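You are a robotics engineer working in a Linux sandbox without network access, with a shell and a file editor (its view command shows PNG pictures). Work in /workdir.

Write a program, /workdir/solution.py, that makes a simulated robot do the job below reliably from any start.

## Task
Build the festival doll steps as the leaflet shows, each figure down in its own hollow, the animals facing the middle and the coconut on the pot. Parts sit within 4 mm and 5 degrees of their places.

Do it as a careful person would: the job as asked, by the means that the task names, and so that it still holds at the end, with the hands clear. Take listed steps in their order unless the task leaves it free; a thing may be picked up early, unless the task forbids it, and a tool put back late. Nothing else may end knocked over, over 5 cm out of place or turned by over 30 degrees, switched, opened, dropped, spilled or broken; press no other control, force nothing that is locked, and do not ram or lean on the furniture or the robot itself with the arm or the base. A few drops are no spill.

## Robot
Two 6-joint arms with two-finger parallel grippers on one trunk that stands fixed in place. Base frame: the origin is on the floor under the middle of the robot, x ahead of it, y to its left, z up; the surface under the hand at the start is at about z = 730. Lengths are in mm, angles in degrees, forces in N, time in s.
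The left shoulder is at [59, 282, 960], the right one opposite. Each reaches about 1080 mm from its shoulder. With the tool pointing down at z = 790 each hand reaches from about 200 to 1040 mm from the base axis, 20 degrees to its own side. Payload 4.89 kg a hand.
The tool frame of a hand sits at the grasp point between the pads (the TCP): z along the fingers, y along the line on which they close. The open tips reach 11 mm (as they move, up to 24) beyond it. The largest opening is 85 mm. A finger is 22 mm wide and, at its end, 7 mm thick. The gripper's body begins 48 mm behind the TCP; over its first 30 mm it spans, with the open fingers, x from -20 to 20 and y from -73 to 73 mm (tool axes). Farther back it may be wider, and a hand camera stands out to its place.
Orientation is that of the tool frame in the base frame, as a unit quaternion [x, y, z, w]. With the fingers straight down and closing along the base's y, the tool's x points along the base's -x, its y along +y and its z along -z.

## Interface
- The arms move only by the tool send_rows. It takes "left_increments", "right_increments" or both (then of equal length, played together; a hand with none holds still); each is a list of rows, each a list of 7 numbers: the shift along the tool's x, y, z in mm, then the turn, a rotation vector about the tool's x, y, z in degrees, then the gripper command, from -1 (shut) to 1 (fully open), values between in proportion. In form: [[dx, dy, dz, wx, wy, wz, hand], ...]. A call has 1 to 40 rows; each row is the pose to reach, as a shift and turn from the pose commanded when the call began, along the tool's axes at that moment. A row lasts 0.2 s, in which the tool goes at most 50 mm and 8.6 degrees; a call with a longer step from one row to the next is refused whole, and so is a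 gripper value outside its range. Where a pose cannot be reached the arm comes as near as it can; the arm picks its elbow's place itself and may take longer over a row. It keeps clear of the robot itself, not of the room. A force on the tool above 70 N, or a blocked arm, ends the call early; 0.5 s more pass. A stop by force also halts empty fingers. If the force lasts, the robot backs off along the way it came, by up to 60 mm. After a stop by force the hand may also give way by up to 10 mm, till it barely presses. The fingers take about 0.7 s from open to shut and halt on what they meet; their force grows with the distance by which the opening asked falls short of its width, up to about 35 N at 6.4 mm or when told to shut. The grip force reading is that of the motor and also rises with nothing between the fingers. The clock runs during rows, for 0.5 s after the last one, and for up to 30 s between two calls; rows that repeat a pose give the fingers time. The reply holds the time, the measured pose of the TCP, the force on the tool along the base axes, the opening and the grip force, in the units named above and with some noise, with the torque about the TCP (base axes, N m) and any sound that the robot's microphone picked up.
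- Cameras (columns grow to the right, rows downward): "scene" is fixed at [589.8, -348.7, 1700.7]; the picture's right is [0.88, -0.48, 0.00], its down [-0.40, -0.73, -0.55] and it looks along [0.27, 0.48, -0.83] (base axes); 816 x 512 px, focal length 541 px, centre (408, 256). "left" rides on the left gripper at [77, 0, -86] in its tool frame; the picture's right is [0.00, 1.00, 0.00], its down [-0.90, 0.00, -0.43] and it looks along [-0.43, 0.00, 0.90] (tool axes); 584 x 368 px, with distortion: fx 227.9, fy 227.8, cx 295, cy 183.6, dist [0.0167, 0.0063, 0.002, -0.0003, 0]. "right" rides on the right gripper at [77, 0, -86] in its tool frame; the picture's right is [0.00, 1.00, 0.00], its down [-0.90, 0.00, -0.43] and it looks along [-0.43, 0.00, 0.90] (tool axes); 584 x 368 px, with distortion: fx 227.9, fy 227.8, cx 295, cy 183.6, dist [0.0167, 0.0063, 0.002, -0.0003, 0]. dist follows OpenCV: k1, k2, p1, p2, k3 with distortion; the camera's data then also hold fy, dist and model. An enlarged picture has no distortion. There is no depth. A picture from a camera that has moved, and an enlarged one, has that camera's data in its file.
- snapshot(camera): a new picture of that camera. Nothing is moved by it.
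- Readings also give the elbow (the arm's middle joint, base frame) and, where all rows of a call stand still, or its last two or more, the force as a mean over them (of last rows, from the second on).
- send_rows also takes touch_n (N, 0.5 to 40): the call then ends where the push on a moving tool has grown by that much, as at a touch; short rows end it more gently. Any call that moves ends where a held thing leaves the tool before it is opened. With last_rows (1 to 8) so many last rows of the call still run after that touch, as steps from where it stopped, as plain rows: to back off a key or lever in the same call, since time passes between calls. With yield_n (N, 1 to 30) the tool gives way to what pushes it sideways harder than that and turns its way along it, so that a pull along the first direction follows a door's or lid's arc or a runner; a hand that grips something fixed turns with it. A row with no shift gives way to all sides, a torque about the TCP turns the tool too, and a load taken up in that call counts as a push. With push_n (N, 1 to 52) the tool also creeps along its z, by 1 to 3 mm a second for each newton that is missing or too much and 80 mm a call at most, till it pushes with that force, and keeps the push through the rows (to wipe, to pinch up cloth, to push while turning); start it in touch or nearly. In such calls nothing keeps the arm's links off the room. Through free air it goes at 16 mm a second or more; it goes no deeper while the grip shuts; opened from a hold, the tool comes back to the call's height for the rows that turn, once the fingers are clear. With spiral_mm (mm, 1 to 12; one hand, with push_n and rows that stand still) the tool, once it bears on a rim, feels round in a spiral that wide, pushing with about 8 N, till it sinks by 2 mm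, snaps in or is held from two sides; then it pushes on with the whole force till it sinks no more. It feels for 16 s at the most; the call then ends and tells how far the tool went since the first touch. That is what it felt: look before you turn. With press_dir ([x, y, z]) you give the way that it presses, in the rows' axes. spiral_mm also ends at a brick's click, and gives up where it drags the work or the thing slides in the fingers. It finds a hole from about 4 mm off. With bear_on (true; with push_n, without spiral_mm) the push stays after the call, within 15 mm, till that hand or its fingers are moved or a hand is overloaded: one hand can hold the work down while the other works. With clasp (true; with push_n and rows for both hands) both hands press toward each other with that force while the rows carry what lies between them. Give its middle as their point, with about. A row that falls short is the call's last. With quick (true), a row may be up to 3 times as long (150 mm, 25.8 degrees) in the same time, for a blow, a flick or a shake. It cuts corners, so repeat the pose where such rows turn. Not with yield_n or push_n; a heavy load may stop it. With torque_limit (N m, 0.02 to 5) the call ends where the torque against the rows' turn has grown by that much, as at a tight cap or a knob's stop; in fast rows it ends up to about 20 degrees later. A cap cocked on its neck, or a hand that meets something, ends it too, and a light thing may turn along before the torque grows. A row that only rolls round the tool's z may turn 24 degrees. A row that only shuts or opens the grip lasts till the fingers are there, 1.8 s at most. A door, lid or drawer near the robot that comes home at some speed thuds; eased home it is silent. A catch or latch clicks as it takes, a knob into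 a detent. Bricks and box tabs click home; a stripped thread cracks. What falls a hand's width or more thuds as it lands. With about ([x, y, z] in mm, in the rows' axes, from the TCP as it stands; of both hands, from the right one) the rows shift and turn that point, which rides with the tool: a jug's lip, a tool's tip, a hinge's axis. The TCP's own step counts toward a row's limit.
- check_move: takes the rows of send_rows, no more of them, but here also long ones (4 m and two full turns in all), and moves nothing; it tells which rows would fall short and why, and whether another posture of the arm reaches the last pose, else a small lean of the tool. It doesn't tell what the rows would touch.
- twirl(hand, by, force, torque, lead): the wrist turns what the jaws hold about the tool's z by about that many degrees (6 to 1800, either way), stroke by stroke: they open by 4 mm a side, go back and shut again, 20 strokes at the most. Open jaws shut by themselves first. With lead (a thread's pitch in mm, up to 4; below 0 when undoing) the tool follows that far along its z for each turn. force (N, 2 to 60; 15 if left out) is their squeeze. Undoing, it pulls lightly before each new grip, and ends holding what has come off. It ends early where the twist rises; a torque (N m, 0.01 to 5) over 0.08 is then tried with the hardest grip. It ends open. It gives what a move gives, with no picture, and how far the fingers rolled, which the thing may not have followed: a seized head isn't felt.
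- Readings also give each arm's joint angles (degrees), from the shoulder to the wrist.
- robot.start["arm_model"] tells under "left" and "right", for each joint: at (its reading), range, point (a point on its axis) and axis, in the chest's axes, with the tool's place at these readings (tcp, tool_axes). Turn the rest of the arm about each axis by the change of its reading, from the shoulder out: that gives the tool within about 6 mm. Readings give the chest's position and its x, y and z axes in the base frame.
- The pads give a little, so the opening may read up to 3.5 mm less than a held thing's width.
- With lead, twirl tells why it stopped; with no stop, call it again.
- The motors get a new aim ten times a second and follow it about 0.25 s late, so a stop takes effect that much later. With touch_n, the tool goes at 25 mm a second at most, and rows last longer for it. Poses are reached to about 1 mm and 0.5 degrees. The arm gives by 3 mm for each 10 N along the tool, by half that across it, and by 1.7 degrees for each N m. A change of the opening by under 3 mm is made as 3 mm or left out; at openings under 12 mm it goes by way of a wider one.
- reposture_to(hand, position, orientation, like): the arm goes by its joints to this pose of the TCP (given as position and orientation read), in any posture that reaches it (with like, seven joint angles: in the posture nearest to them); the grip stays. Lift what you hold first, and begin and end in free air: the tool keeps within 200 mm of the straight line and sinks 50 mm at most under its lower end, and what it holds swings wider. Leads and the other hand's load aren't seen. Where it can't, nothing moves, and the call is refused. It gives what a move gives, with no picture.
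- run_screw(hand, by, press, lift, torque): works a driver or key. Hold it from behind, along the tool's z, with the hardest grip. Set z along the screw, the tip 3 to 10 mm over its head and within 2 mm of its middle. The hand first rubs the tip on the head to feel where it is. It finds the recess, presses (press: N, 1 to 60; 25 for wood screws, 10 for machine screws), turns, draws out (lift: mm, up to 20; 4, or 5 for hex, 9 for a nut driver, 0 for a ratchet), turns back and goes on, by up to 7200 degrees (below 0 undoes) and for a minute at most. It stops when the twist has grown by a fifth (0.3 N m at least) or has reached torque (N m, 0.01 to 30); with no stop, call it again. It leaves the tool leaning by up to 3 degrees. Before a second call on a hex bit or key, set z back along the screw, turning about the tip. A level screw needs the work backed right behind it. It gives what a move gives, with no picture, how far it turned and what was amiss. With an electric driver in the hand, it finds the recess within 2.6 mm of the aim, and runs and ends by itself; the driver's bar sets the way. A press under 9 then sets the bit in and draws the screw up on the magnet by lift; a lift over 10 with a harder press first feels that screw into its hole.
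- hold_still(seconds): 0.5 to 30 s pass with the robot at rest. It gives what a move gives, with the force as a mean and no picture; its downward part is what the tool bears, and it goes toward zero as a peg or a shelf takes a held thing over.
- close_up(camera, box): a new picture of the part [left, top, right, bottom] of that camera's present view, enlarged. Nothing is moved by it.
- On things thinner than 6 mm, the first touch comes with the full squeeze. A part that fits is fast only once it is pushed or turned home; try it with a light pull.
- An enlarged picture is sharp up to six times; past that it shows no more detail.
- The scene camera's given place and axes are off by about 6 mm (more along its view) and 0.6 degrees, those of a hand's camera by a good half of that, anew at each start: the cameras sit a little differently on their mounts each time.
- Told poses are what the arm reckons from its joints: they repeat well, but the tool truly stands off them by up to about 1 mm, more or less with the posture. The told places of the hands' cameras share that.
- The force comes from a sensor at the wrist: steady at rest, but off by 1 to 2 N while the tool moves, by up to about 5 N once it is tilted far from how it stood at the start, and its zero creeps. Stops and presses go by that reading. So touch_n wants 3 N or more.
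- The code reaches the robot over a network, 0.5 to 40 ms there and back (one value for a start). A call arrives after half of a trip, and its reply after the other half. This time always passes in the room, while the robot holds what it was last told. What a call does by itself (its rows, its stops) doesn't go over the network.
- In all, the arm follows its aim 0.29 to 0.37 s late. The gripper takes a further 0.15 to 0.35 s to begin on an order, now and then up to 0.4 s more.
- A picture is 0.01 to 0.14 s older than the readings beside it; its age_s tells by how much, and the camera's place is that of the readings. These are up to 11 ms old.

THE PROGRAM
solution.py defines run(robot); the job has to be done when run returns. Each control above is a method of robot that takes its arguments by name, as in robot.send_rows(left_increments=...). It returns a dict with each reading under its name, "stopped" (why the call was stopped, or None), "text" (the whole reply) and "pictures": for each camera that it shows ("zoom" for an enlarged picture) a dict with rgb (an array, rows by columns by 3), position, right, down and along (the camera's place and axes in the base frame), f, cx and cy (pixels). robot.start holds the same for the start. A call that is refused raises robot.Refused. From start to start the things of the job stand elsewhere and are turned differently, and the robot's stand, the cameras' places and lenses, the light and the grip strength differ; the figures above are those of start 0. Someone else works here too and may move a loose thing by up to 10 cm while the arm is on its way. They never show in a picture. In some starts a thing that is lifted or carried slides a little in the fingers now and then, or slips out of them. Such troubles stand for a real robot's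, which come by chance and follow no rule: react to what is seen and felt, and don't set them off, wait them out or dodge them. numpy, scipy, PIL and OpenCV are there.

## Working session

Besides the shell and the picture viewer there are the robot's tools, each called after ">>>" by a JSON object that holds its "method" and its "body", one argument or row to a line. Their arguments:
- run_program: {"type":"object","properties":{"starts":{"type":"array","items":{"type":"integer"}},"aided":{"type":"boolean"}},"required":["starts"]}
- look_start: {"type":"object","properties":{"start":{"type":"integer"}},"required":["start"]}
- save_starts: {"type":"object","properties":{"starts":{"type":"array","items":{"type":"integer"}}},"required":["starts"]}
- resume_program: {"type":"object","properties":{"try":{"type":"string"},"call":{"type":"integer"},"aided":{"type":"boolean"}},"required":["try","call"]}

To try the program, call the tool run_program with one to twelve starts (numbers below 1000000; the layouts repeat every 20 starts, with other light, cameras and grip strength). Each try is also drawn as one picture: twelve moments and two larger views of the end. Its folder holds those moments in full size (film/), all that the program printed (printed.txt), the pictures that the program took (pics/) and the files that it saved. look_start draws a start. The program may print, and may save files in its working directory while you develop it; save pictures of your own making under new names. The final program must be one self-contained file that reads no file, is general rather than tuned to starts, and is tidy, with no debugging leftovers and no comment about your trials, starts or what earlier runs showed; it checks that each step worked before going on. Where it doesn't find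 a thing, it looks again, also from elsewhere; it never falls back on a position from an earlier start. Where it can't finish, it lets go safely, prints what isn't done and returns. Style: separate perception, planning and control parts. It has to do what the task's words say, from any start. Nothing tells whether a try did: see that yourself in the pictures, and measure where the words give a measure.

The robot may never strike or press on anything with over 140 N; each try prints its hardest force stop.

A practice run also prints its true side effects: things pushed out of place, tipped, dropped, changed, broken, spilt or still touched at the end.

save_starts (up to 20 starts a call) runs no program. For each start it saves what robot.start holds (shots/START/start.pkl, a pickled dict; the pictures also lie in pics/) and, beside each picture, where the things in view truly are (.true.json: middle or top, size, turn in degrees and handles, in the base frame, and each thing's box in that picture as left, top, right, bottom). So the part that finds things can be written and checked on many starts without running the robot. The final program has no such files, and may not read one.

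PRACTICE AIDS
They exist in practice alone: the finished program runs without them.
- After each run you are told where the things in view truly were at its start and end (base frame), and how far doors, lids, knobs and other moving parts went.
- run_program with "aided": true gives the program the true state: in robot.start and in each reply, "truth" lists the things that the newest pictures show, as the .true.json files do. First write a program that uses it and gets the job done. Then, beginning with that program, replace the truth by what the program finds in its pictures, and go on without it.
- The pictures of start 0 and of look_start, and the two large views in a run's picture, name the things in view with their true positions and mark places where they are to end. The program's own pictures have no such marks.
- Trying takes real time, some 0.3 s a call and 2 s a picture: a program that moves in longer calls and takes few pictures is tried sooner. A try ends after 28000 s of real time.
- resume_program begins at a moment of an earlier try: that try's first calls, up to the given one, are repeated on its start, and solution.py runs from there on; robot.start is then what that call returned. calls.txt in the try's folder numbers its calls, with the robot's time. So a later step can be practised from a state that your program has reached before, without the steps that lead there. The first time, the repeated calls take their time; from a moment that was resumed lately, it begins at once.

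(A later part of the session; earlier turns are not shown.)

>>> {"method": "run_program", "body": {
  "starts": [90,91,92,93,94,95,96,97,98,99]
}}

```text
start 90: the program ran to its end; ended at 679 s after 369 calls; force stops 0; side effects: none; picture: runs/032_start90/film.png
truly, at the start (base frame, mm): grooved stand base middle [852.0, 220.0, 739.0], turned -95.0 degrees; stepped side middle [901.0, 504.0, 805.0], turned -92.0 degrees; stepped side middle [940.0, 502.0, 805.0], turned -92.0 degrees; patterned apron middle [862.0, 505.0, 752.0], turned -92.0 degrees; painted arch middle [969.0, -119.0, 795.0], turned -97.0 degrees; stand tread middle [664.0, 513.0, 743.0], turned -92.0 degrees; stand tread middle [738.0, 510.0, 743.0], turned -92.0 degrees; stand tread middle [812.0, 507.0, 743.0], turned -92.0 degrees; toy parrot middle [877.0, -107.0, 764.0], turned -7.0 degrees; toy pot middle [698.0, -145.0, 756.0], turned -97.0 degrees; toy parrot middle [803.0, 23.0, 764.0], turned -7.0 degrees; toy elephant middle [773.0, -215.0, 761.0], turned 173.0 degrees; toy tower middle [887.0, -48.0, 767.0], turned -97.0 degrees; toy elephant middle [719.0, 34.0, 761.0], turned 173.0 degrees; toy cow middle [792.0, -96.0, 765.0], turned -7.0 degrees; toy drum middle [713.0, -26.0, 761.0], turned -97.0 degrees
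truly, at the end (base frame, mm): grooved stand base middle [819.0, 223.0, 739.0], turned -95.0 degrees; stepped side middle [851.0, 319.0, 802.0], turned -5.0 degrees; stepped side middle [835.0, 123.0, 802.0], turned -5.0 degrees; patterned apron middle [766.0, 227.0, 763.0], turned -95.0 degrees; painted arch middle [916.0, 215.0, 889.0], turned -95.0 degrees; stand tread middle [781.0, 226.0, 783.0], turned -95.0 degrees; stand tread middle [832.0, 222.0, 823.0], turned -95.0 degrees; stand tread middle [883.0, 217.0, 863.0], turned -95.0 degrees; toy parrot middle [887.0, 279.0, 889.0], turned -94.0 degrees; toy pot middle [883.0, 217.0, 881.0], turned -82.0 degrees; toy parrot middle [877.0, 154.0, 889.0], turned 85.0 degrees; toy elephant middle [836.0, 279.0, 846.0], turned -93.0 degrees; toy tower middle [831.0, 221.0, 852.0], turned -95.0 degrees; toy elephant middle [827.0, 164.0, 846.0], turned 83.0 degrees; toy cow middle [785.0, 283.0, 810.0], turned -97.0 degrees; toy drum middle [782.0, 226.0, 806.0], turned -90.0 degrees
basket: the basket slipped out of the fingers
The doll steps are built.

start 91: the program ran to its end; ended at 665 s after 350 calls; force stops 0; side effects: none; picture: runs/032_start91/film.png
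truly, at the start (base frame, mm): grooved stand base middle [830.0, 226.0, 739.0], turned -91.0 degrees; stepped side middle [903.0, 540.0, 805.0], turned -95.0 degrees; stepped side middle [942.0, 537.0, 805.0], turned -95.0 degrees; patterned apron middle [864.0, 543.0, 752.0], turned -95.0 degrees; painted arch middle [968.0, -84.0, 795.0], turned -83.0 degrees; stand tread middle [667.0, 560.0, 743.0], turned -95.0 degrees; stand tread middle [740.0, 554.0, 743.0], turned -95.0 degrees; stand tread middle [814.0, 547.0, 743.0], turned -95.0 degrees; toy parrot middle [877.0, -94.0, 764.0], turned 7.0 degrees; toy pot middle [712.0, -174.0, 756.0], turned -83.0 degrees; toy parrot middle [774.0, 15.0, 764.0], turned 7.0 degrees; toy elephant middle [801.0, -224.0, 761.0], turned -173.0 degrees; toy tower middle [872.0, -34.0, 767.0], turned -83.0 degrees; toy elephant middle [689.0, 5.0, 761.0], turned -173.0 degrees; toy cow middle [791.0, -104.0, 765.0], turned 7.0 degrees; toy drum middle [698.0, -54.0, 761.0], turned -83.0 degrees
truly, at the end (base frame, mm): grooved stand base middle [830.0, 226.0, 739.0], turned -91.0 degrees; stepped side middle [856.0, 323.0, 802.0], turned -1.0 degrees; stepped side middle [853.0, 127.0, 802.0], turned -1.0 degrees; patterned apron middle [778.0, 226.0, 763.0], turned -91.0 degrees; painted arch middle [928.0, 224.0, 889.0], turned -91.0 degrees; stand tread middle [792.0, 227.0, 783.0], turned -91.0 degrees; stand tread middle [844.0, 225.0, 823.0], turned -91.0 degrees; stand tread middle [895.0, 224.0, 863.0], turned -91.0 degrees; toy parrot middle [896.0, 286.0, 889.0], turned -91.0 degrees; toy pot middle [895.0, 224.0, 881.0], turned -64.0 degrees; toy parrot middle [893.0, 162.0, 889.0], turned 91.0 degrees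; toy elephant middle [844.0, 283.0, 846.0], turned -90.0 degrees; toy tower middle [843.0, 225.0, 852.0], turned -92.0 degrees; toy elephant middle [842.0, 167.0, 846.0], turned 88.0 degrees; toy cow middle [791.0, 169.0, 810.0], turned 90.0 degrees; toy drum middle [792.0, 226.0, 806.0], turned -76.0 degrees
left parrot: the parrot is not where it was
The doll steps are built.

start 92: the program ran to its end; ended at 636 s after 351 calls; force stops 0; side effects: none; picture: runs/032_start92/film.png
truly, at the start (base frame, mm): grooved stand base middle [808.0, 237.0, 739.0], turned -93.0 degrees; stepped side middle [902.0, 522.0, 805.0], turned -91.0 degrees; stepped side middle [941.0, 522.0, 805.0], turned -91.0 degrees; patterned apron middle [863.0, 523.0, 752.0], turned -91.0 degrees; painted arch middle [963.0, -86.0, 795.0], turned -89.0 degrees; stand tread middle [665.0, 525.0, 743.0], turned -91.0 degrees; stand tread middle [739.0, 524.0, 743.0], turned -91.0 degrees; stand tread middle [813.0, 523.0, 743.0], turned -91.0 degrees; toy parrot middle [871.0, -87.0, 764.0], turned 1.0 degrees; toy pot middle [699.0, -150.0, 756.0], turned -89.0 degrees; toy parrot middle [779.0, 31.0, 764.0], turned 1.0 degrees; toy elephant middle [783.0, -209.0, 761.0], turned -179.0 degrees; toy tower middle [872.0, -27.0, 767.0], turned -89.0 degrees; toy elephant middle [694.0, 30.0, 761.0], turned -179.0 degrees; toy cow middle [785.0, -89.0, 765.0], turned 1.0 degrees; toy drum middle [697.0, -30.0, 761.0], turned -89.0 degrees
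truly, at the end (base frame, mm): grooved stand base middle [807.0, 236.0, 739.0], turned -93.0 degrees; stepped side middle [837.0, 333.0, 802.0], turned -3.0 degrees; stepped side middle [827.0, 137.0, 802.0], turned -3.0 degrees; patterned apron middle [755.0, 239.0, 763.0], turned -93.0 degrees; painted arch middle [906.0, 231.0, 889.0], turned -93.0 degrees; stand tread middle [769.0, 238.0, 783.0], turned -93.0 degrees; stand tread middle [821.0, 235.0, 823.0], turned -93.0 degrees; stand tread middle [873.0, 232.0, 863.0], turned -93.0 degrees; toy parrot middle [870.0, 170.0, 889.0], turned 86.0 degrees; toy pot middle [873.0, 232.0, 881.0], turned -101.0 degrees; toy parrot middle [877.0, 295.0, 889.0], turned -94.0 degrees; toy elephant middle [824.0, 294.0, 846.0], turned -92.0 degrees; toy tower middle [821.0, 235.0, 852.0], turned -94.0 degrees; toy elephant middle [818.0, 177.0, 846.0], turned 86.0 degrees; toy cow middle [771.0, 296.0, 810.0], turned -92.0 degrees; toy drum middle [769.0, 238.0, 806.0], turned -98.0 degrees
left side: the side does not go into its place
The doll steps are built.

start 93: the program ran to its end; ended at 611 s after 332 calls; force stops 0; side effects: none; picture: runs/032_start93/film.png
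truly, at the start (base frame, mm): grooved stand base middle [833.0, 224.0, 739.0], turned -94.0 degrees; stepped side middle [901.0, 520.0, 805.0], turned -89.0 degrees; stepped side middle [940.0, 521.0, 805.0], turned -89.0 degrees; patterned apron middle [862.0, 519.0, 752.0], turned -89.0 degrees; painted arch middle [968.0, -77.0, 795.0], turned -87.0 degrees; stand tread middle [664.0, 514.0, 743.0], turned -89.0 degrees; stand tread middle [738.0, 516.0, 743.0], turned -89.0 degrees; stand tread middle [812.0, 517.0, 743.0], turned -89.0 degrees; toy parrot middle [876.0, -82.0, 764.0], turned 3.0 degrees; toy pot middle [707.0, -152.0, 756.0], turned -87.0 degrees; toy parrot middle [779.0, 33.0, 764.0], turned 3.0 degrees; toy elephant middle [793.0, -207.0, 761.0], turned -177.0 degrees; toy tower middle [875.0, -22.0, 767.0], turned -87.0 degrees; toy elephant middle [695.0, 28.0, 761.0], turned -177.0 degrees; toy cow middle [790.0, -87.0, 765.0], turned 3.0 degrees; toy drum middle [700.0, -32.0, 761.0], turned -87.0 degrees
truly, at the end (base frame, mm): grooved stand base middle [819.0, 225.0, 739.0], turned -94.0 degrees; stepped side middle [851.0, 321.0, 802.0], turned -4.0 degrees; stepped side middle [836.0, 126.0, 802.0], turned -4.0 degrees; patterned apron middle [767.0, 230.0, 763.0], turned -94.0 degrees; painted arch middle [917.0, 218.0, 889.0], turned -94.0 degrees; stand tread middle [781.0, 228.0, 783.0], turned -94.0 degrees; stand tread middle [832.0, 224.0, 823.0], turned -95.0 degrees; stand tread middle [884.0, 220.0, 863.0], turned -94.0 degrees; toy parrot middle [879.0, 157.0, 889.0], turned 84.0 degrees; toy pot middle [884.0, 220.0, 881.0], turned -73.0 degrees; toy parrot middle [889.0, 282.0, 889.0], turned -96.0 degrees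; toy elephant middle [837.0, 282.0, 846.0], turned -94.0 degrees; toy tower middle [833.0, 224.0, 852.0], turned -94.0 degrees; toy elephant middle [827.0, 166.0, 846.0], turned 85.0 degrees; toy cow middle [785.0, 286.0, 810.0], turned -94.0 degrees; toy drum middle [781.0, 228.0, 806.0], turned -92.0 degrees
The doll steps are built.

start 94: the program ran to its end; ended at 690 s after 378 calls; force stops 0; side effects: none; picture: runs/032_start94/film.png
truly, at the start (base frame, mm): grooved stand base middle [840.0, 220.0, 739.0], turned -90.0 degrees; stepped side middle [923.0, 500.0, 805.0], turned -88.0 degrees; stepped side middle [962.0, 502.0, 805.0], turned -88.0 degrees; patterned apron middle [884.0, 499.0, 752.0], turned -88.0 degrees; painted arch middle [946.0, -78.0, 795.0], turned -92.0 degrees; stand tread middle [686.0, 493.0, 743.0], turned -88.0 degrees; stand tread middle [760.0, 495.0, 743.0], turned -88.0 degrees; stand tread middle [834.0, 498.0, 743.0], turned -88.0 degrees; toy parrot middle [854.0, -75.0, 764.0], turned -2.0 degrees; toy pot middle [680.0, -130.0, 756.0], turned -92.0 degrees; toy parrot middle [768.0, 48.0, 764.0], turned -2.0 degrees; toy elephant middle [761.0, -192.0, 761.0], turned 178.0 degrees; toy tower middle [858.0, -15.0, 767.0], turned -92.0 degrees; toy elephant middle [683.0, 50.0, 761.0], turned 178.0 degrees; toy cow middle [769.0, -72.0, 765.0], turned -2.0 degrees; toy drum middle [683.0, -10.0, 761.0], turned -92.0 degrees
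truly, at the end (base frame, mm): grooved stand base middle [840.0, 220.0, 739.0], turned -90.0 degrees; stepped side middle [865.0, 318.0, 802.0], turned 0.0 degrees; stepped side middle [864.0, 122.0, 802.0], turned 0.0 degrees; patterned apron middle [787.0, 220.0, 763.0], turned -90.0 degrees; painted arch middle [939.0, 220.0, 889.0], turned -90.0 degrees; stand tread middle [802.0, 220.0, 783.0], turned -90.0 degrees; stand tread middle [854.0, 220.0, 823.0], turned -90.0 degrees; stand tread middle [905.0, 219.0, 863.0], turned -90.0 degrees; toy parrot middle [905.0, 282.0, 889.0], turned -89.0 degrees; toy pot middle [905.0, 220.0, 881.0], turned -119.0 degrees; toy parrot middle [904.0, 157.0, 889.0], turned 92.0 degrees; toy elephant middle [854.0, 278.0, 846.0], turned -89.0 degrees; toy tower middle [853.0, 220.0, 852.0], turned -90.0 degrees; toy elephant middle [853.0, 161.0, 846.0], turned 89.0 degrees; toy cow middle [802.0, 278.0, 810.0], turned -90.0 degrees; toy drum middle [802.0, 220.0, 806.0], turned -100.0 degrees
arch: the arch does not sit right
left lamp: the lamp is not where it was
The doll steps are built.

start 95: the program ran to its end; ended at 654 s after 351 calls; force stops 0; side effects: none; picture: runs/032_start95/film.png
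truly, at the start (base frame, mm): grooved stand base middle [840.0, 217.0, 739.0], turned -94.0 degrees; stepped side middle [908.0, 523.0, 805.0], turned -85.0 degrees; stepped side middle [947.0, 526.0, 805.0], turned -85.0 degrees; patterned apron middle [869.0, 519.0, 752.0], turned -85.0 degrees; painted arch middle [951.0, -107.0, 795.0], turned -94.0 degrees; stand tread middle [672.0, 501.0, 743.0], turned -85.0 degrees; stand tread middle [746.0, 508.0, 743.0], turned -85.0 degrees; stand tread middle [819.0, 515.0, 743.0], turned -85.0 degrees; toy parrot middle [859.0, -101.0, 764.0], turned -4.0 degrees; toy pot middle [683.0, -151.0, 756.0], turned -94.0 degrees; toy parrot middle [777.0, 24.0, 764.0], turned -4.0 degrees; toy elephant middle [762.0, -216.0, 761.0], turned 176.0 degrees; toy tower middle [865.0, -42.0, 767.0], turned -94.0 degrees; toy elephant middle [692.0, 29.0, 761.0], turned 176.0 degrees; toy cow middle [773.0, -96.0, 765.0], turned -4.0 degrees; toy drum middle [690.0, -31.0, 761.0], turned -94.0 degrees
truly, at the end (base frame, mm): grooved stand base middle [816.0, 218.0, 739.0], turned -93.0 degrees; stepped side middle [846.0, 315.0, 802.0], turned -3.0 degrees; stepped side middle [835.0, 119.0, 802.0], turned -3.0 degrees; patterned apron middle [763.0, 221.0, 763.0], turned -94.0 degrees; painted arch middle [914.0, 213.0, 889.0], turned -94.0 degrees; stand tread middle [778.0, 221.0, 783.0], turned -93.0 degrees; stand tread middle [830.0, 217.0, 823.0], turned -93.0 degrees; stand tread middle [881.0, 215.0, 863.0], turned -93.0 degrees; toy parrot middle [885.0, 277.0, 889.0], turned -94.0 degrees; toy pot middle [881.0, 215.0, 881.0], turned -66.0 degrees; toy parrot middle [877.0, 153.0, 889.0], turned 89.0 degrees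; toy elephant middle [826.0, 159.0, 846.0], turned 86.0 degrees; toy tower middle [829.0, 218.0, 852.0], turned -94.0 degrees; toy elephant middle [833.0, 275.0, 846.0], turned -93.0 degrees; toy cow middle [774.0, 163.0, 810.0], turned 86.0 degrees; toy drum middle [778.0, 221.0, 806.0], turned -92.0 degrees
left elephant: the elephant is not where it was
The doll steps are built.

start 96: the program ran to its end; ended at 649 s after 345 calls; force stops 0; side effects: none; picture: runs/032_start96/film.png
truly, at the start (base frame, mm): grooved stand base middle [816.0, 224.0, 739.0], turned -91.0 degrees; stepped side middle [909.0, 516.0, 805.0], turned -96.0 degrees; stepped side middle [948.0, 512.0, 805.0], turned -96.0 degrees; patterned apron middle [870.0, 520.0, 752.0], turned -96.0 degrees; painted arch middle [990.0, -68.0, 795.0], turned -83.0 degrees; stand tread middle [673.0, 540.0, 743.0], turned -96.0 degrees; stand tread middle [747.0, 533.0, 743.0], turned -96.0 degrees; stand tread middle [821.0, 525.0, 743.0], turned -96.0 degrees; toy parrot middle [899.0, -79.0, 764.0], turned 7.0 degrees; toy pot middle [734.0, -159.0, 756.0], turned -83.0 degrees; toy parrot middle [795.0, 29.0, 764.0], turned 7.0 degrees; toy elephant middle [824.0, -209.0, 761.0], turned -173.0 degrees; toy tower middle [893.0, -19.0, 767.0], turned -83.0 degrees; toy elephant middle [711.0, 19.0, 761.0], turned -173.0 degrees; toy cow middle [813.0, -90.0, 765.0], turned 7.0 degrees; toy drum middle [720.0, -40.0, 761.0], turned -83.0 degrees
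truly, at the end (base frame, mm): grooved stand base middle [817.0, 224.0, 739.0], turned -91.0 degrees; stepped side middle [843.0, 322.0, 802.0], turned -1.0 degrees; stepped side middle [839.0, 125.0, 802.0], turned -1.0 degrees; patterned apron middle [764.0, 225.0, 763.0], turned -91.0 degrees; painted arch middle [915.0, 222.0, 889.0], turned -91.0 degrees; stand tread middle [777.0, 225.0, 783.0], turned -91.0 degrees; stand tread middle [881.0, 223.0, 863.0], turned -91.0 degrees; stand tread middle [830.0, 224.0, 823.0], turned -91.0 degrees; toy parrot middle [883.0, 284.0, 889.0], turned -91.0 degrees; toy pot middle [881.0, 222.0, 881.0], turned -95.0 degrees; toy parrot middle [880.0, 160.0, 889.0], turned 90.0 degrees; toy elephant middle [830.0, 282.0, 846.0], turned -90.0 degrees; toy tower middle [830.0, 224.0, 852.0], turned -92.0 degrees; toy elephant middle [829.0, 166.0, 846.0], turned 88.0 degrees; toy cow middle [778.0, 282.0, 810.0], turned -91.0 degrees; toy drum middle [778.0, 225.0, 806.0], turned -83.0 degrees
arch: the arch cannot be taken as planned
right cow: the cow does not sit right
The doll steps are built.

start 97: the program ran to its end; ended at 741 s after 391 calls; force stops 0; side effects: none; picture: runs/032_start97/film.png
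truly, at the start (base frame, mm): grooved stand base middle [840.0, 220.0, 739.0], turned -90.0 degrees; stepped side middle [918.0, 498.0, 805.0], turned -92.0 degrees; stepped side middle [957.0, 497.0, 805.0], turned -92.0 degrees; patterned apron middle [879.0, 500.0, 752.0], turned -92.0 degrees; painted arch middle [952.0, -96.0, 795.0], turned -95.0 degrees; stand tread middle [681.0, 505.0, 743.0], turned -92.0 degrees; stand tread middle [755.0, 503.0, 743.0], turned -92.0 degrees; stand tread middle [829.0, 501.0, 743.0], turned -92.0 degrees; toy parrot middle [860.0, -88.0, 764.0], turned -5.0 degrees; toy pot middle [682.0, -132.0, 756.0], turned -95.0 degrees; toy parrot middle [781.0, 40.0, 764.0], turned -5.0 degrees; toy elephant middle [760.0, -199.0, 761.0], turned 175.0 degrees; toy tower middle [868.0, -28.0, 767.0], turned -95.0 degrees; toy elephant middle [697.0, 47.0, 761.0], turned 175.0 degrees; toy cow middle [775.0, -80.0, 765.0], turned -5.0 degrees; toy drum middle [693.0, -12.0, 761.0], turned -95.0 degrees
truly, at the end (base frame, mm): grooved stand base middle [839.0, 220.0, 739.0], turned -90.0 degrees; stepped side middle [864.0, 317.0, 802.0], turned 0.0 degrees; stepped side middle [863.0, 121.0, 802.0], turned 0.0 degrees; patterned apron middle [786.0, 219.0, 763.0], turned -90.0 degrees; painted arch middle [937.0, 219.0, 889.0], turned -90.0 degrees; stand tread middle [801.0, 220.0, 783.0], turned -90.0 degrees; stand tread middle [852.0, 219.0, 823.0], turned -91.0 degrees; stand tread middle [904.0, 219.0, 863.0], turned -90.0 degrees; toy parrot middle [904.0, 282.0, 889.0], turned -91.0 degrees; toy pot middle [905.0, 220.0, 881.0], turned -123.0 degrees; toy parrot middle [903.0, 157.0, 889.0], turned 91.0 degrees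; toy elephant middle [851.0, 162.0, 846.0], turned 88.0 degrees; toy tower middle [853.0, 219.0, 852.0], turned -91.0 degrees; toy elephant middle [854.0, 277.0, 846.0], turned -89.0 degrees; toy cow middle [801.0, 162.0, 810.0], turned 89.0 degrees; toy drum middle [802.0, 220.0, 806.0], turned -86.0 degrees
right side: the side is not where it was
right parrot: the parrot does not sit right
The doll steps are built.

start 98: the program ran to its end; ended at 705 s after 372 calls; force stops 0; side effects: none; picture: runs/032_start98/film.png
truly, at the start (base frame, mm): grooved stand base middle [832.0, 209.0, 739.0], turned -87.0 degrees; stepped side middle [929.0, 495.0, 805.0], turned -90.0 degrees; stepped side middle [968.0, 495.0, 805.0], turned -90.0 degrees; patterned apron middle [890.0, 496.0, 752.0], turned -90.0 degrees; painted arch middle [958.0, -109.0, 795.0], turned -93.0 degrees; stand tread middle [692.0, 497.0, 743.0], turned -90.0 degrees; stand tread middle [766.0, 496.0, 743.0], turned -90.0 degrees; stand tread middle [840.0, 496.0, 743.0], turned -90.0 degrees; toy parrot middle [866.0, -104.0, 764.0], turned -3.0 degrees; toy pot middle [690.0, -154.0, 756.0], turned -93.0 degrees; toy parrot middle [783.0, 21.0, 764.0], turned -3.0 degrees; toy elephant middle [770.0, -218.0, 761.0], turned 177.0 degrees; toy tower middle [872.0, -44.0, 767.0], turned -93.0 degrees; toy elephant middle [699.0, 26.0, 761.0], turned 177.0 degrees; toy cow middle [780.0, -99.0, 765.0], turned -3.0 degrees; toy drum middle [697.0, -34.0, 761.0], turned -93.0 degrees
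truly, at the end (base frame, mm): grooved stand base middle [832.0, 209.0, 739.0], turned -87.0 degrees; stepped side middle [852.0, 308.0, 802.0], turned 3.0 degrees; stepped side middle [863.0, 113.0, 802.0], turned 3.0 degrees; patterned apron middle [780.0, 206.0, 763.0], turned -87.0 degrees; painted arch middle [931.0, 214.0, 889.0], turned -87.0 degrees; stand tread middle [795.0, 207.0, 783.0], turned -87.0 degrees; stand tread middle [846.0, 210.0, 823.0], turned -87.0 degrees; stand tread middle [898.0, 213.0, 863.0], turned -87.0 degrees; toy parrot middle [894.0, 275.0, 889.0], turned -87.0 degrees; toy pot middle [898.0, 213.0, 881.0], turned -108.0 degrees; toy parrot middle [901.0, 150.0, 889.0], turned 95.0 degrees; toy elephant middle [842.0, 268.0, 846.0], turned -86.0 degrees; toy tower middle [846.0, 210.0, 852.0], turned -87.0 degrees; toy elephant middle [850.0, 152.0, 846.0], turned 92.0 degrees; toy cow middle [791.0, 266.0, 810.0], turned -86.0 degrees; toy drum middle [795.0, 207.0, 806.0], turned -96.0 degrees
top tread: the tread slipped out of the fingers
The doll steps are built.

start 99: the program ran to its end; ended at 631 s after 343 calls; force stops 0; side effects: none; picture: runs/032_start99/film.png
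truly, at the start (base frame, mm): grooved stand base middle [831.0, 233.0, 739.0], turned -88.0 degrees; stepped side middle [915.0, 519.0, 805.0], turned -89.0 degrees; stepped side middle [954.0, 519.0, 805.0], turned -89.0 degrees; patterned apron middle [876.0, 518.0, 752.0], turned -89.0 degrees; painted arch middle [965.0, -69.0, 795.0], turned -89.0 degrees; stand tread middle [678.0, 513.0, 743.0], turned -89.0 degrees; stand tread middle [752.0, 515.0, 743.0], turned -89.0 degrees; stand tread middle [826.0, 516.0, 743.0], turned -89.0 degrees; toy parrot middle [873.0, -71.0, 764.0], turned 1.0 degrees; toy pot middle [701.0, -134.0, 756.0], turned -89.0 degrees; toy parrot middle [781.0, 47.0, 764.0], turned 1.0 degrees; toy elephant middle [786.0, -193.0, 761.0], turned -179.0 degrees; toy tower middle [874.0, -11.0, 767.0], turned -89.0 degrees; toy elephant middle [696.0, 46.0, 761.0], turned -179.0 degrees; toy cow middle [787.0, -73.0, 765.0], turned 1.0 degrees; toy drum middle [699.0, -14.0, 761.0], turned -89.0 degrees
truly, at the end (base frame, mm): grooved stand base middle [831.0, 233.0, 739.0], turned -88.0 degrees; stepped side middle [853.0, 332.0, 802.0], turned 2.0 degrees; stepped side middle [859.0, 136.0, 802.0], turned 2.0 degrees; patterned apron middle [779.0, 231.0, 763.0], turned -88.0 degrees; painted arch middle [930.0, 236.0, 889.0], turned -88.0 degrees; stand tread middle [793.0, 232.0, 783.0], turned -88.0 degrees; stand tread middle [844.0, 234.0, 823.0], turned -88.0 degrees; stand tread middle [896.0, 235.0, 863.0], turned -88.0 degrees; toy parrot middle [894.0, 297.0, 889.0], turned -89.0 degrees; toy pot middle [896.0, 235.0, 881.0], turned -86.0 degrees; toy parrot middle [897.0, 173.0, 889.0], turned 93.0 degrees;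 toy elephant middle [843.0, 291.0, 846.0], turned -88.0 degrees; toy tower middle [844.0, 233.0, 852.0], turned -89.0 degrees; toy elephant middle [847.0, 175.0, 846.0], turned 91.0 degrees; toy cow middle [792.0, 289.0, 810.0], turned -88.0 degrees; toy drum middle [793.0, 231.0, 806.0], turned -84.0 degrees
The doll steps are built.
```

```bash
cd /workdir && cmp solution.py dev/final_032.py && echo same && wc solution.py && ls runs | tail -12 && cat dev/endv.py
```

```text
same
  2414  15243 128686 solution.py
030_start85
031_start85
032_start90
032_start91
032_start92
032_start93
032_start94
032_start95
032_start96
032_start97
032_start98
032_start99
import cv2,numpy as np,glob,sys
run=sys.argv[1]; starts=sys.argv[3:]
rows=[]
for s in starts:
    fs=sorted(glob.glob(f'runs/{run}_start{s}/pics/*.png'))
    row=[]
    for k in (-13,-9,-6,-3):
        i=cv2.resize(cv2.imread(fs[k]),(320,200),interpolation=cv2.INTER_AREA); cv2.putText(i,f'{s}:'+fs[k].split('/')[-1][:3],(2,14),0,0.5,(255,255,255),2); row.append(i)
    rows.append(np.hstack(row))
cv2.imwrite(sys.argv[2],np.vstack(rows))
```

```bash
cd /workdir && mkdir -p view && python3 dev/endv.py 032 view/a.png 90 91 92 93 94; python3 dev/endv.py 032 view/b.png 95 96 97 98 99; ls -la view/a.png view/b.png; ls runs/032_start90 runs/032_start90/film
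```

```text
-rw-r--r-- 1 agent agent 2143538 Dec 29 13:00 view/a.png
-rw-r--r-- 1 agent agent 2097739 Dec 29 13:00 view/b.png
runs/032_start90:
calls.txt
film
film.png
pics
printed.txt
solution.py

runs/032_start90/film:
00_0s.png
01_30s.png
02_59s.png
03_97s.png
04_126s.png
05_167s.png
06_228s.png
07_289s.png
08_359s.png
09_452s.png
10_565s.png
11_679s.png
```

View /workdir/view/a.png

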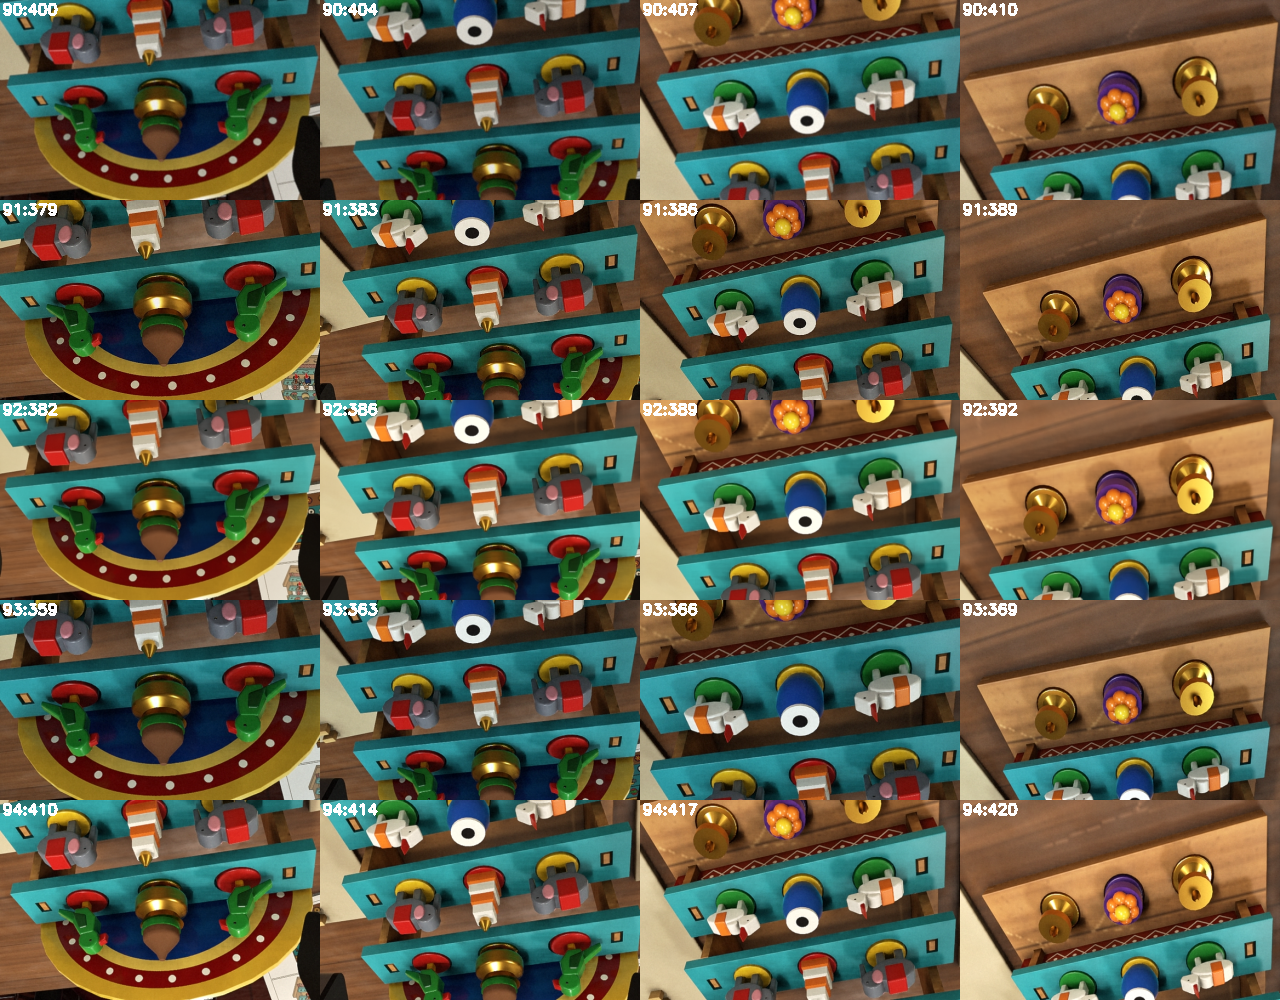

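View /workdir/view/b.png

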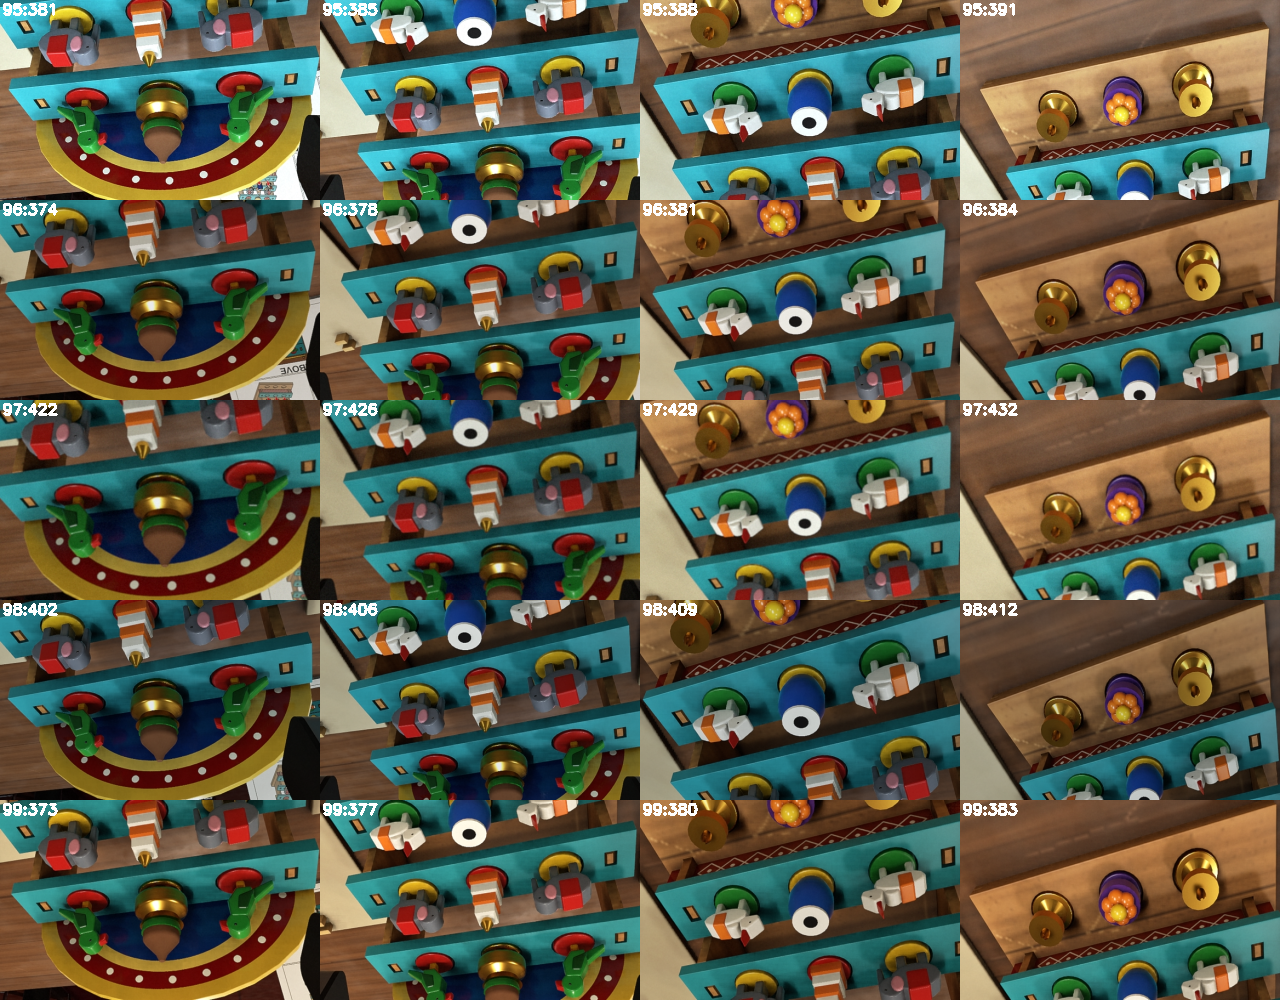

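View /workdir/runs/032_start90/film.png

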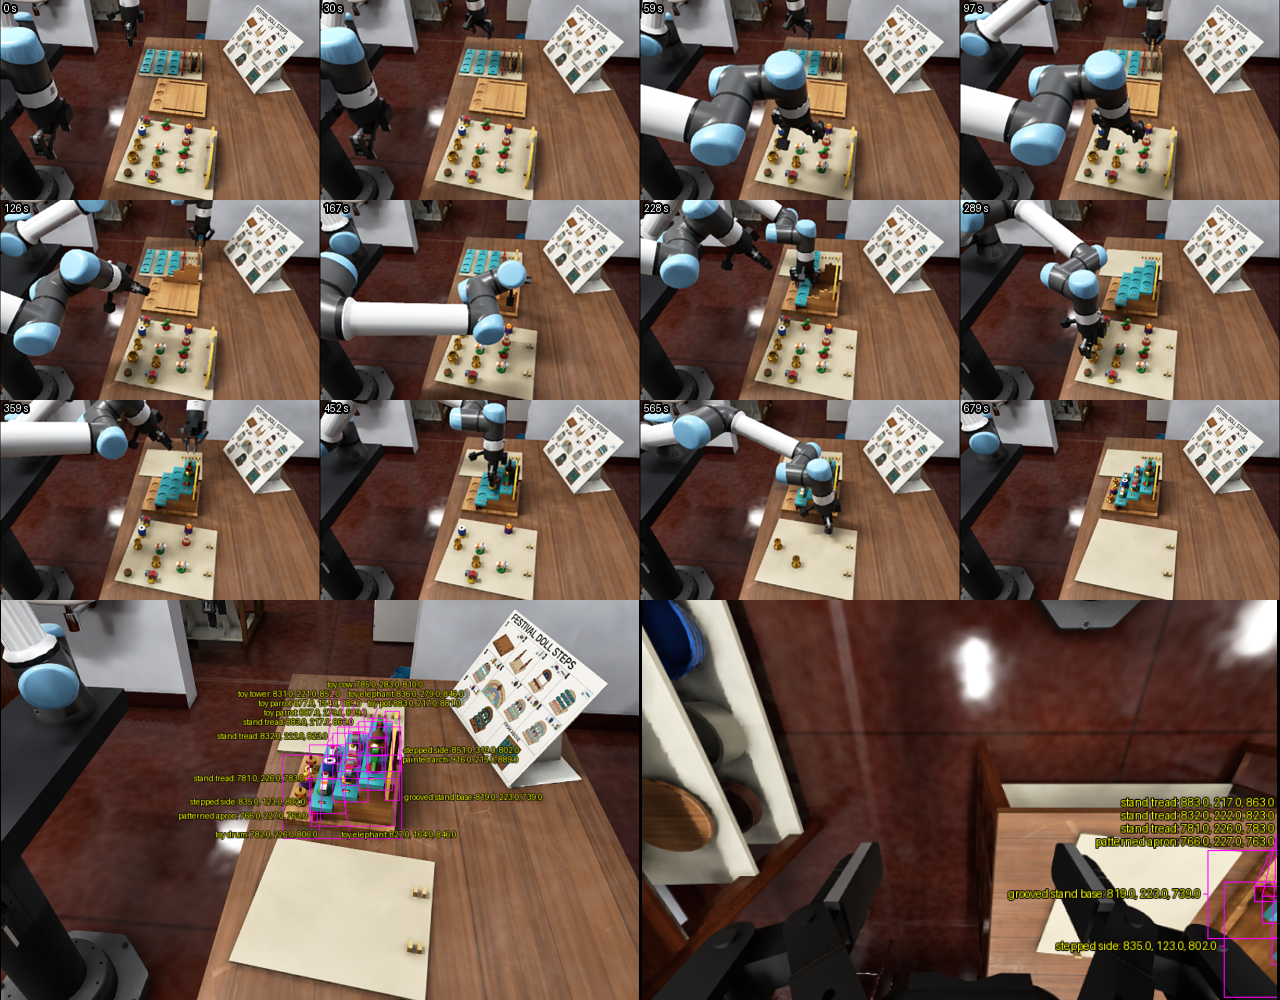

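```bash
cd /workdir && for s in 90 91 92 93 94 95 96 97 98 99; do cmp solution.py runs/032_start$s/solution.py && echo "== $s same file"; cat runs/032_start$s/printed.txt | cut -c1-200; done; python3 -m py_compile solution.py && echo compiles; grep -nE "open\(|pickle|imread|imwrite|truth|np\.load|np\.save" solution.py; grep -nE "^(import|from) " solution.py
```

```text
== 90 same file
basket: the basket slipped out of the fingers
The doll steps are built.
== 91 same file
left parrot: the parrot is not where it was
The doll steps are built.
== 92 same file
left side: the side does not go into its place
The doll steps are built.
== 93 same file
The doll steps are built.
== 94 same file
arch: the arch does not sit right
left lamp: the lamp is not where it was
The doll steps are built.
== 95 same file
left elephant: the elephant is not where it was
The doll steps are built.
== 96 same file
arch: the arch cannot be taken as planned
right cow: the cow does not sit right
The doll steps are built.
== 97 same file
right side: the side is not where it was
right parrot: the parrot does not sit right
The doll steps are built.
== 98 same file
top tread: the tread slipped out of the fingers
The doll steps are built.
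== 99 same file
The doll steps are built.
compiles
7:import collections
8:import contextlib
9:import functools
10:import itertools
11:from dataclasses import dataclass, field, replace
13:import cv2
14:import numpy as np
15:from scipy.spatial import ConvexHull
16:from scipy.spatial.transform import Rotation
```

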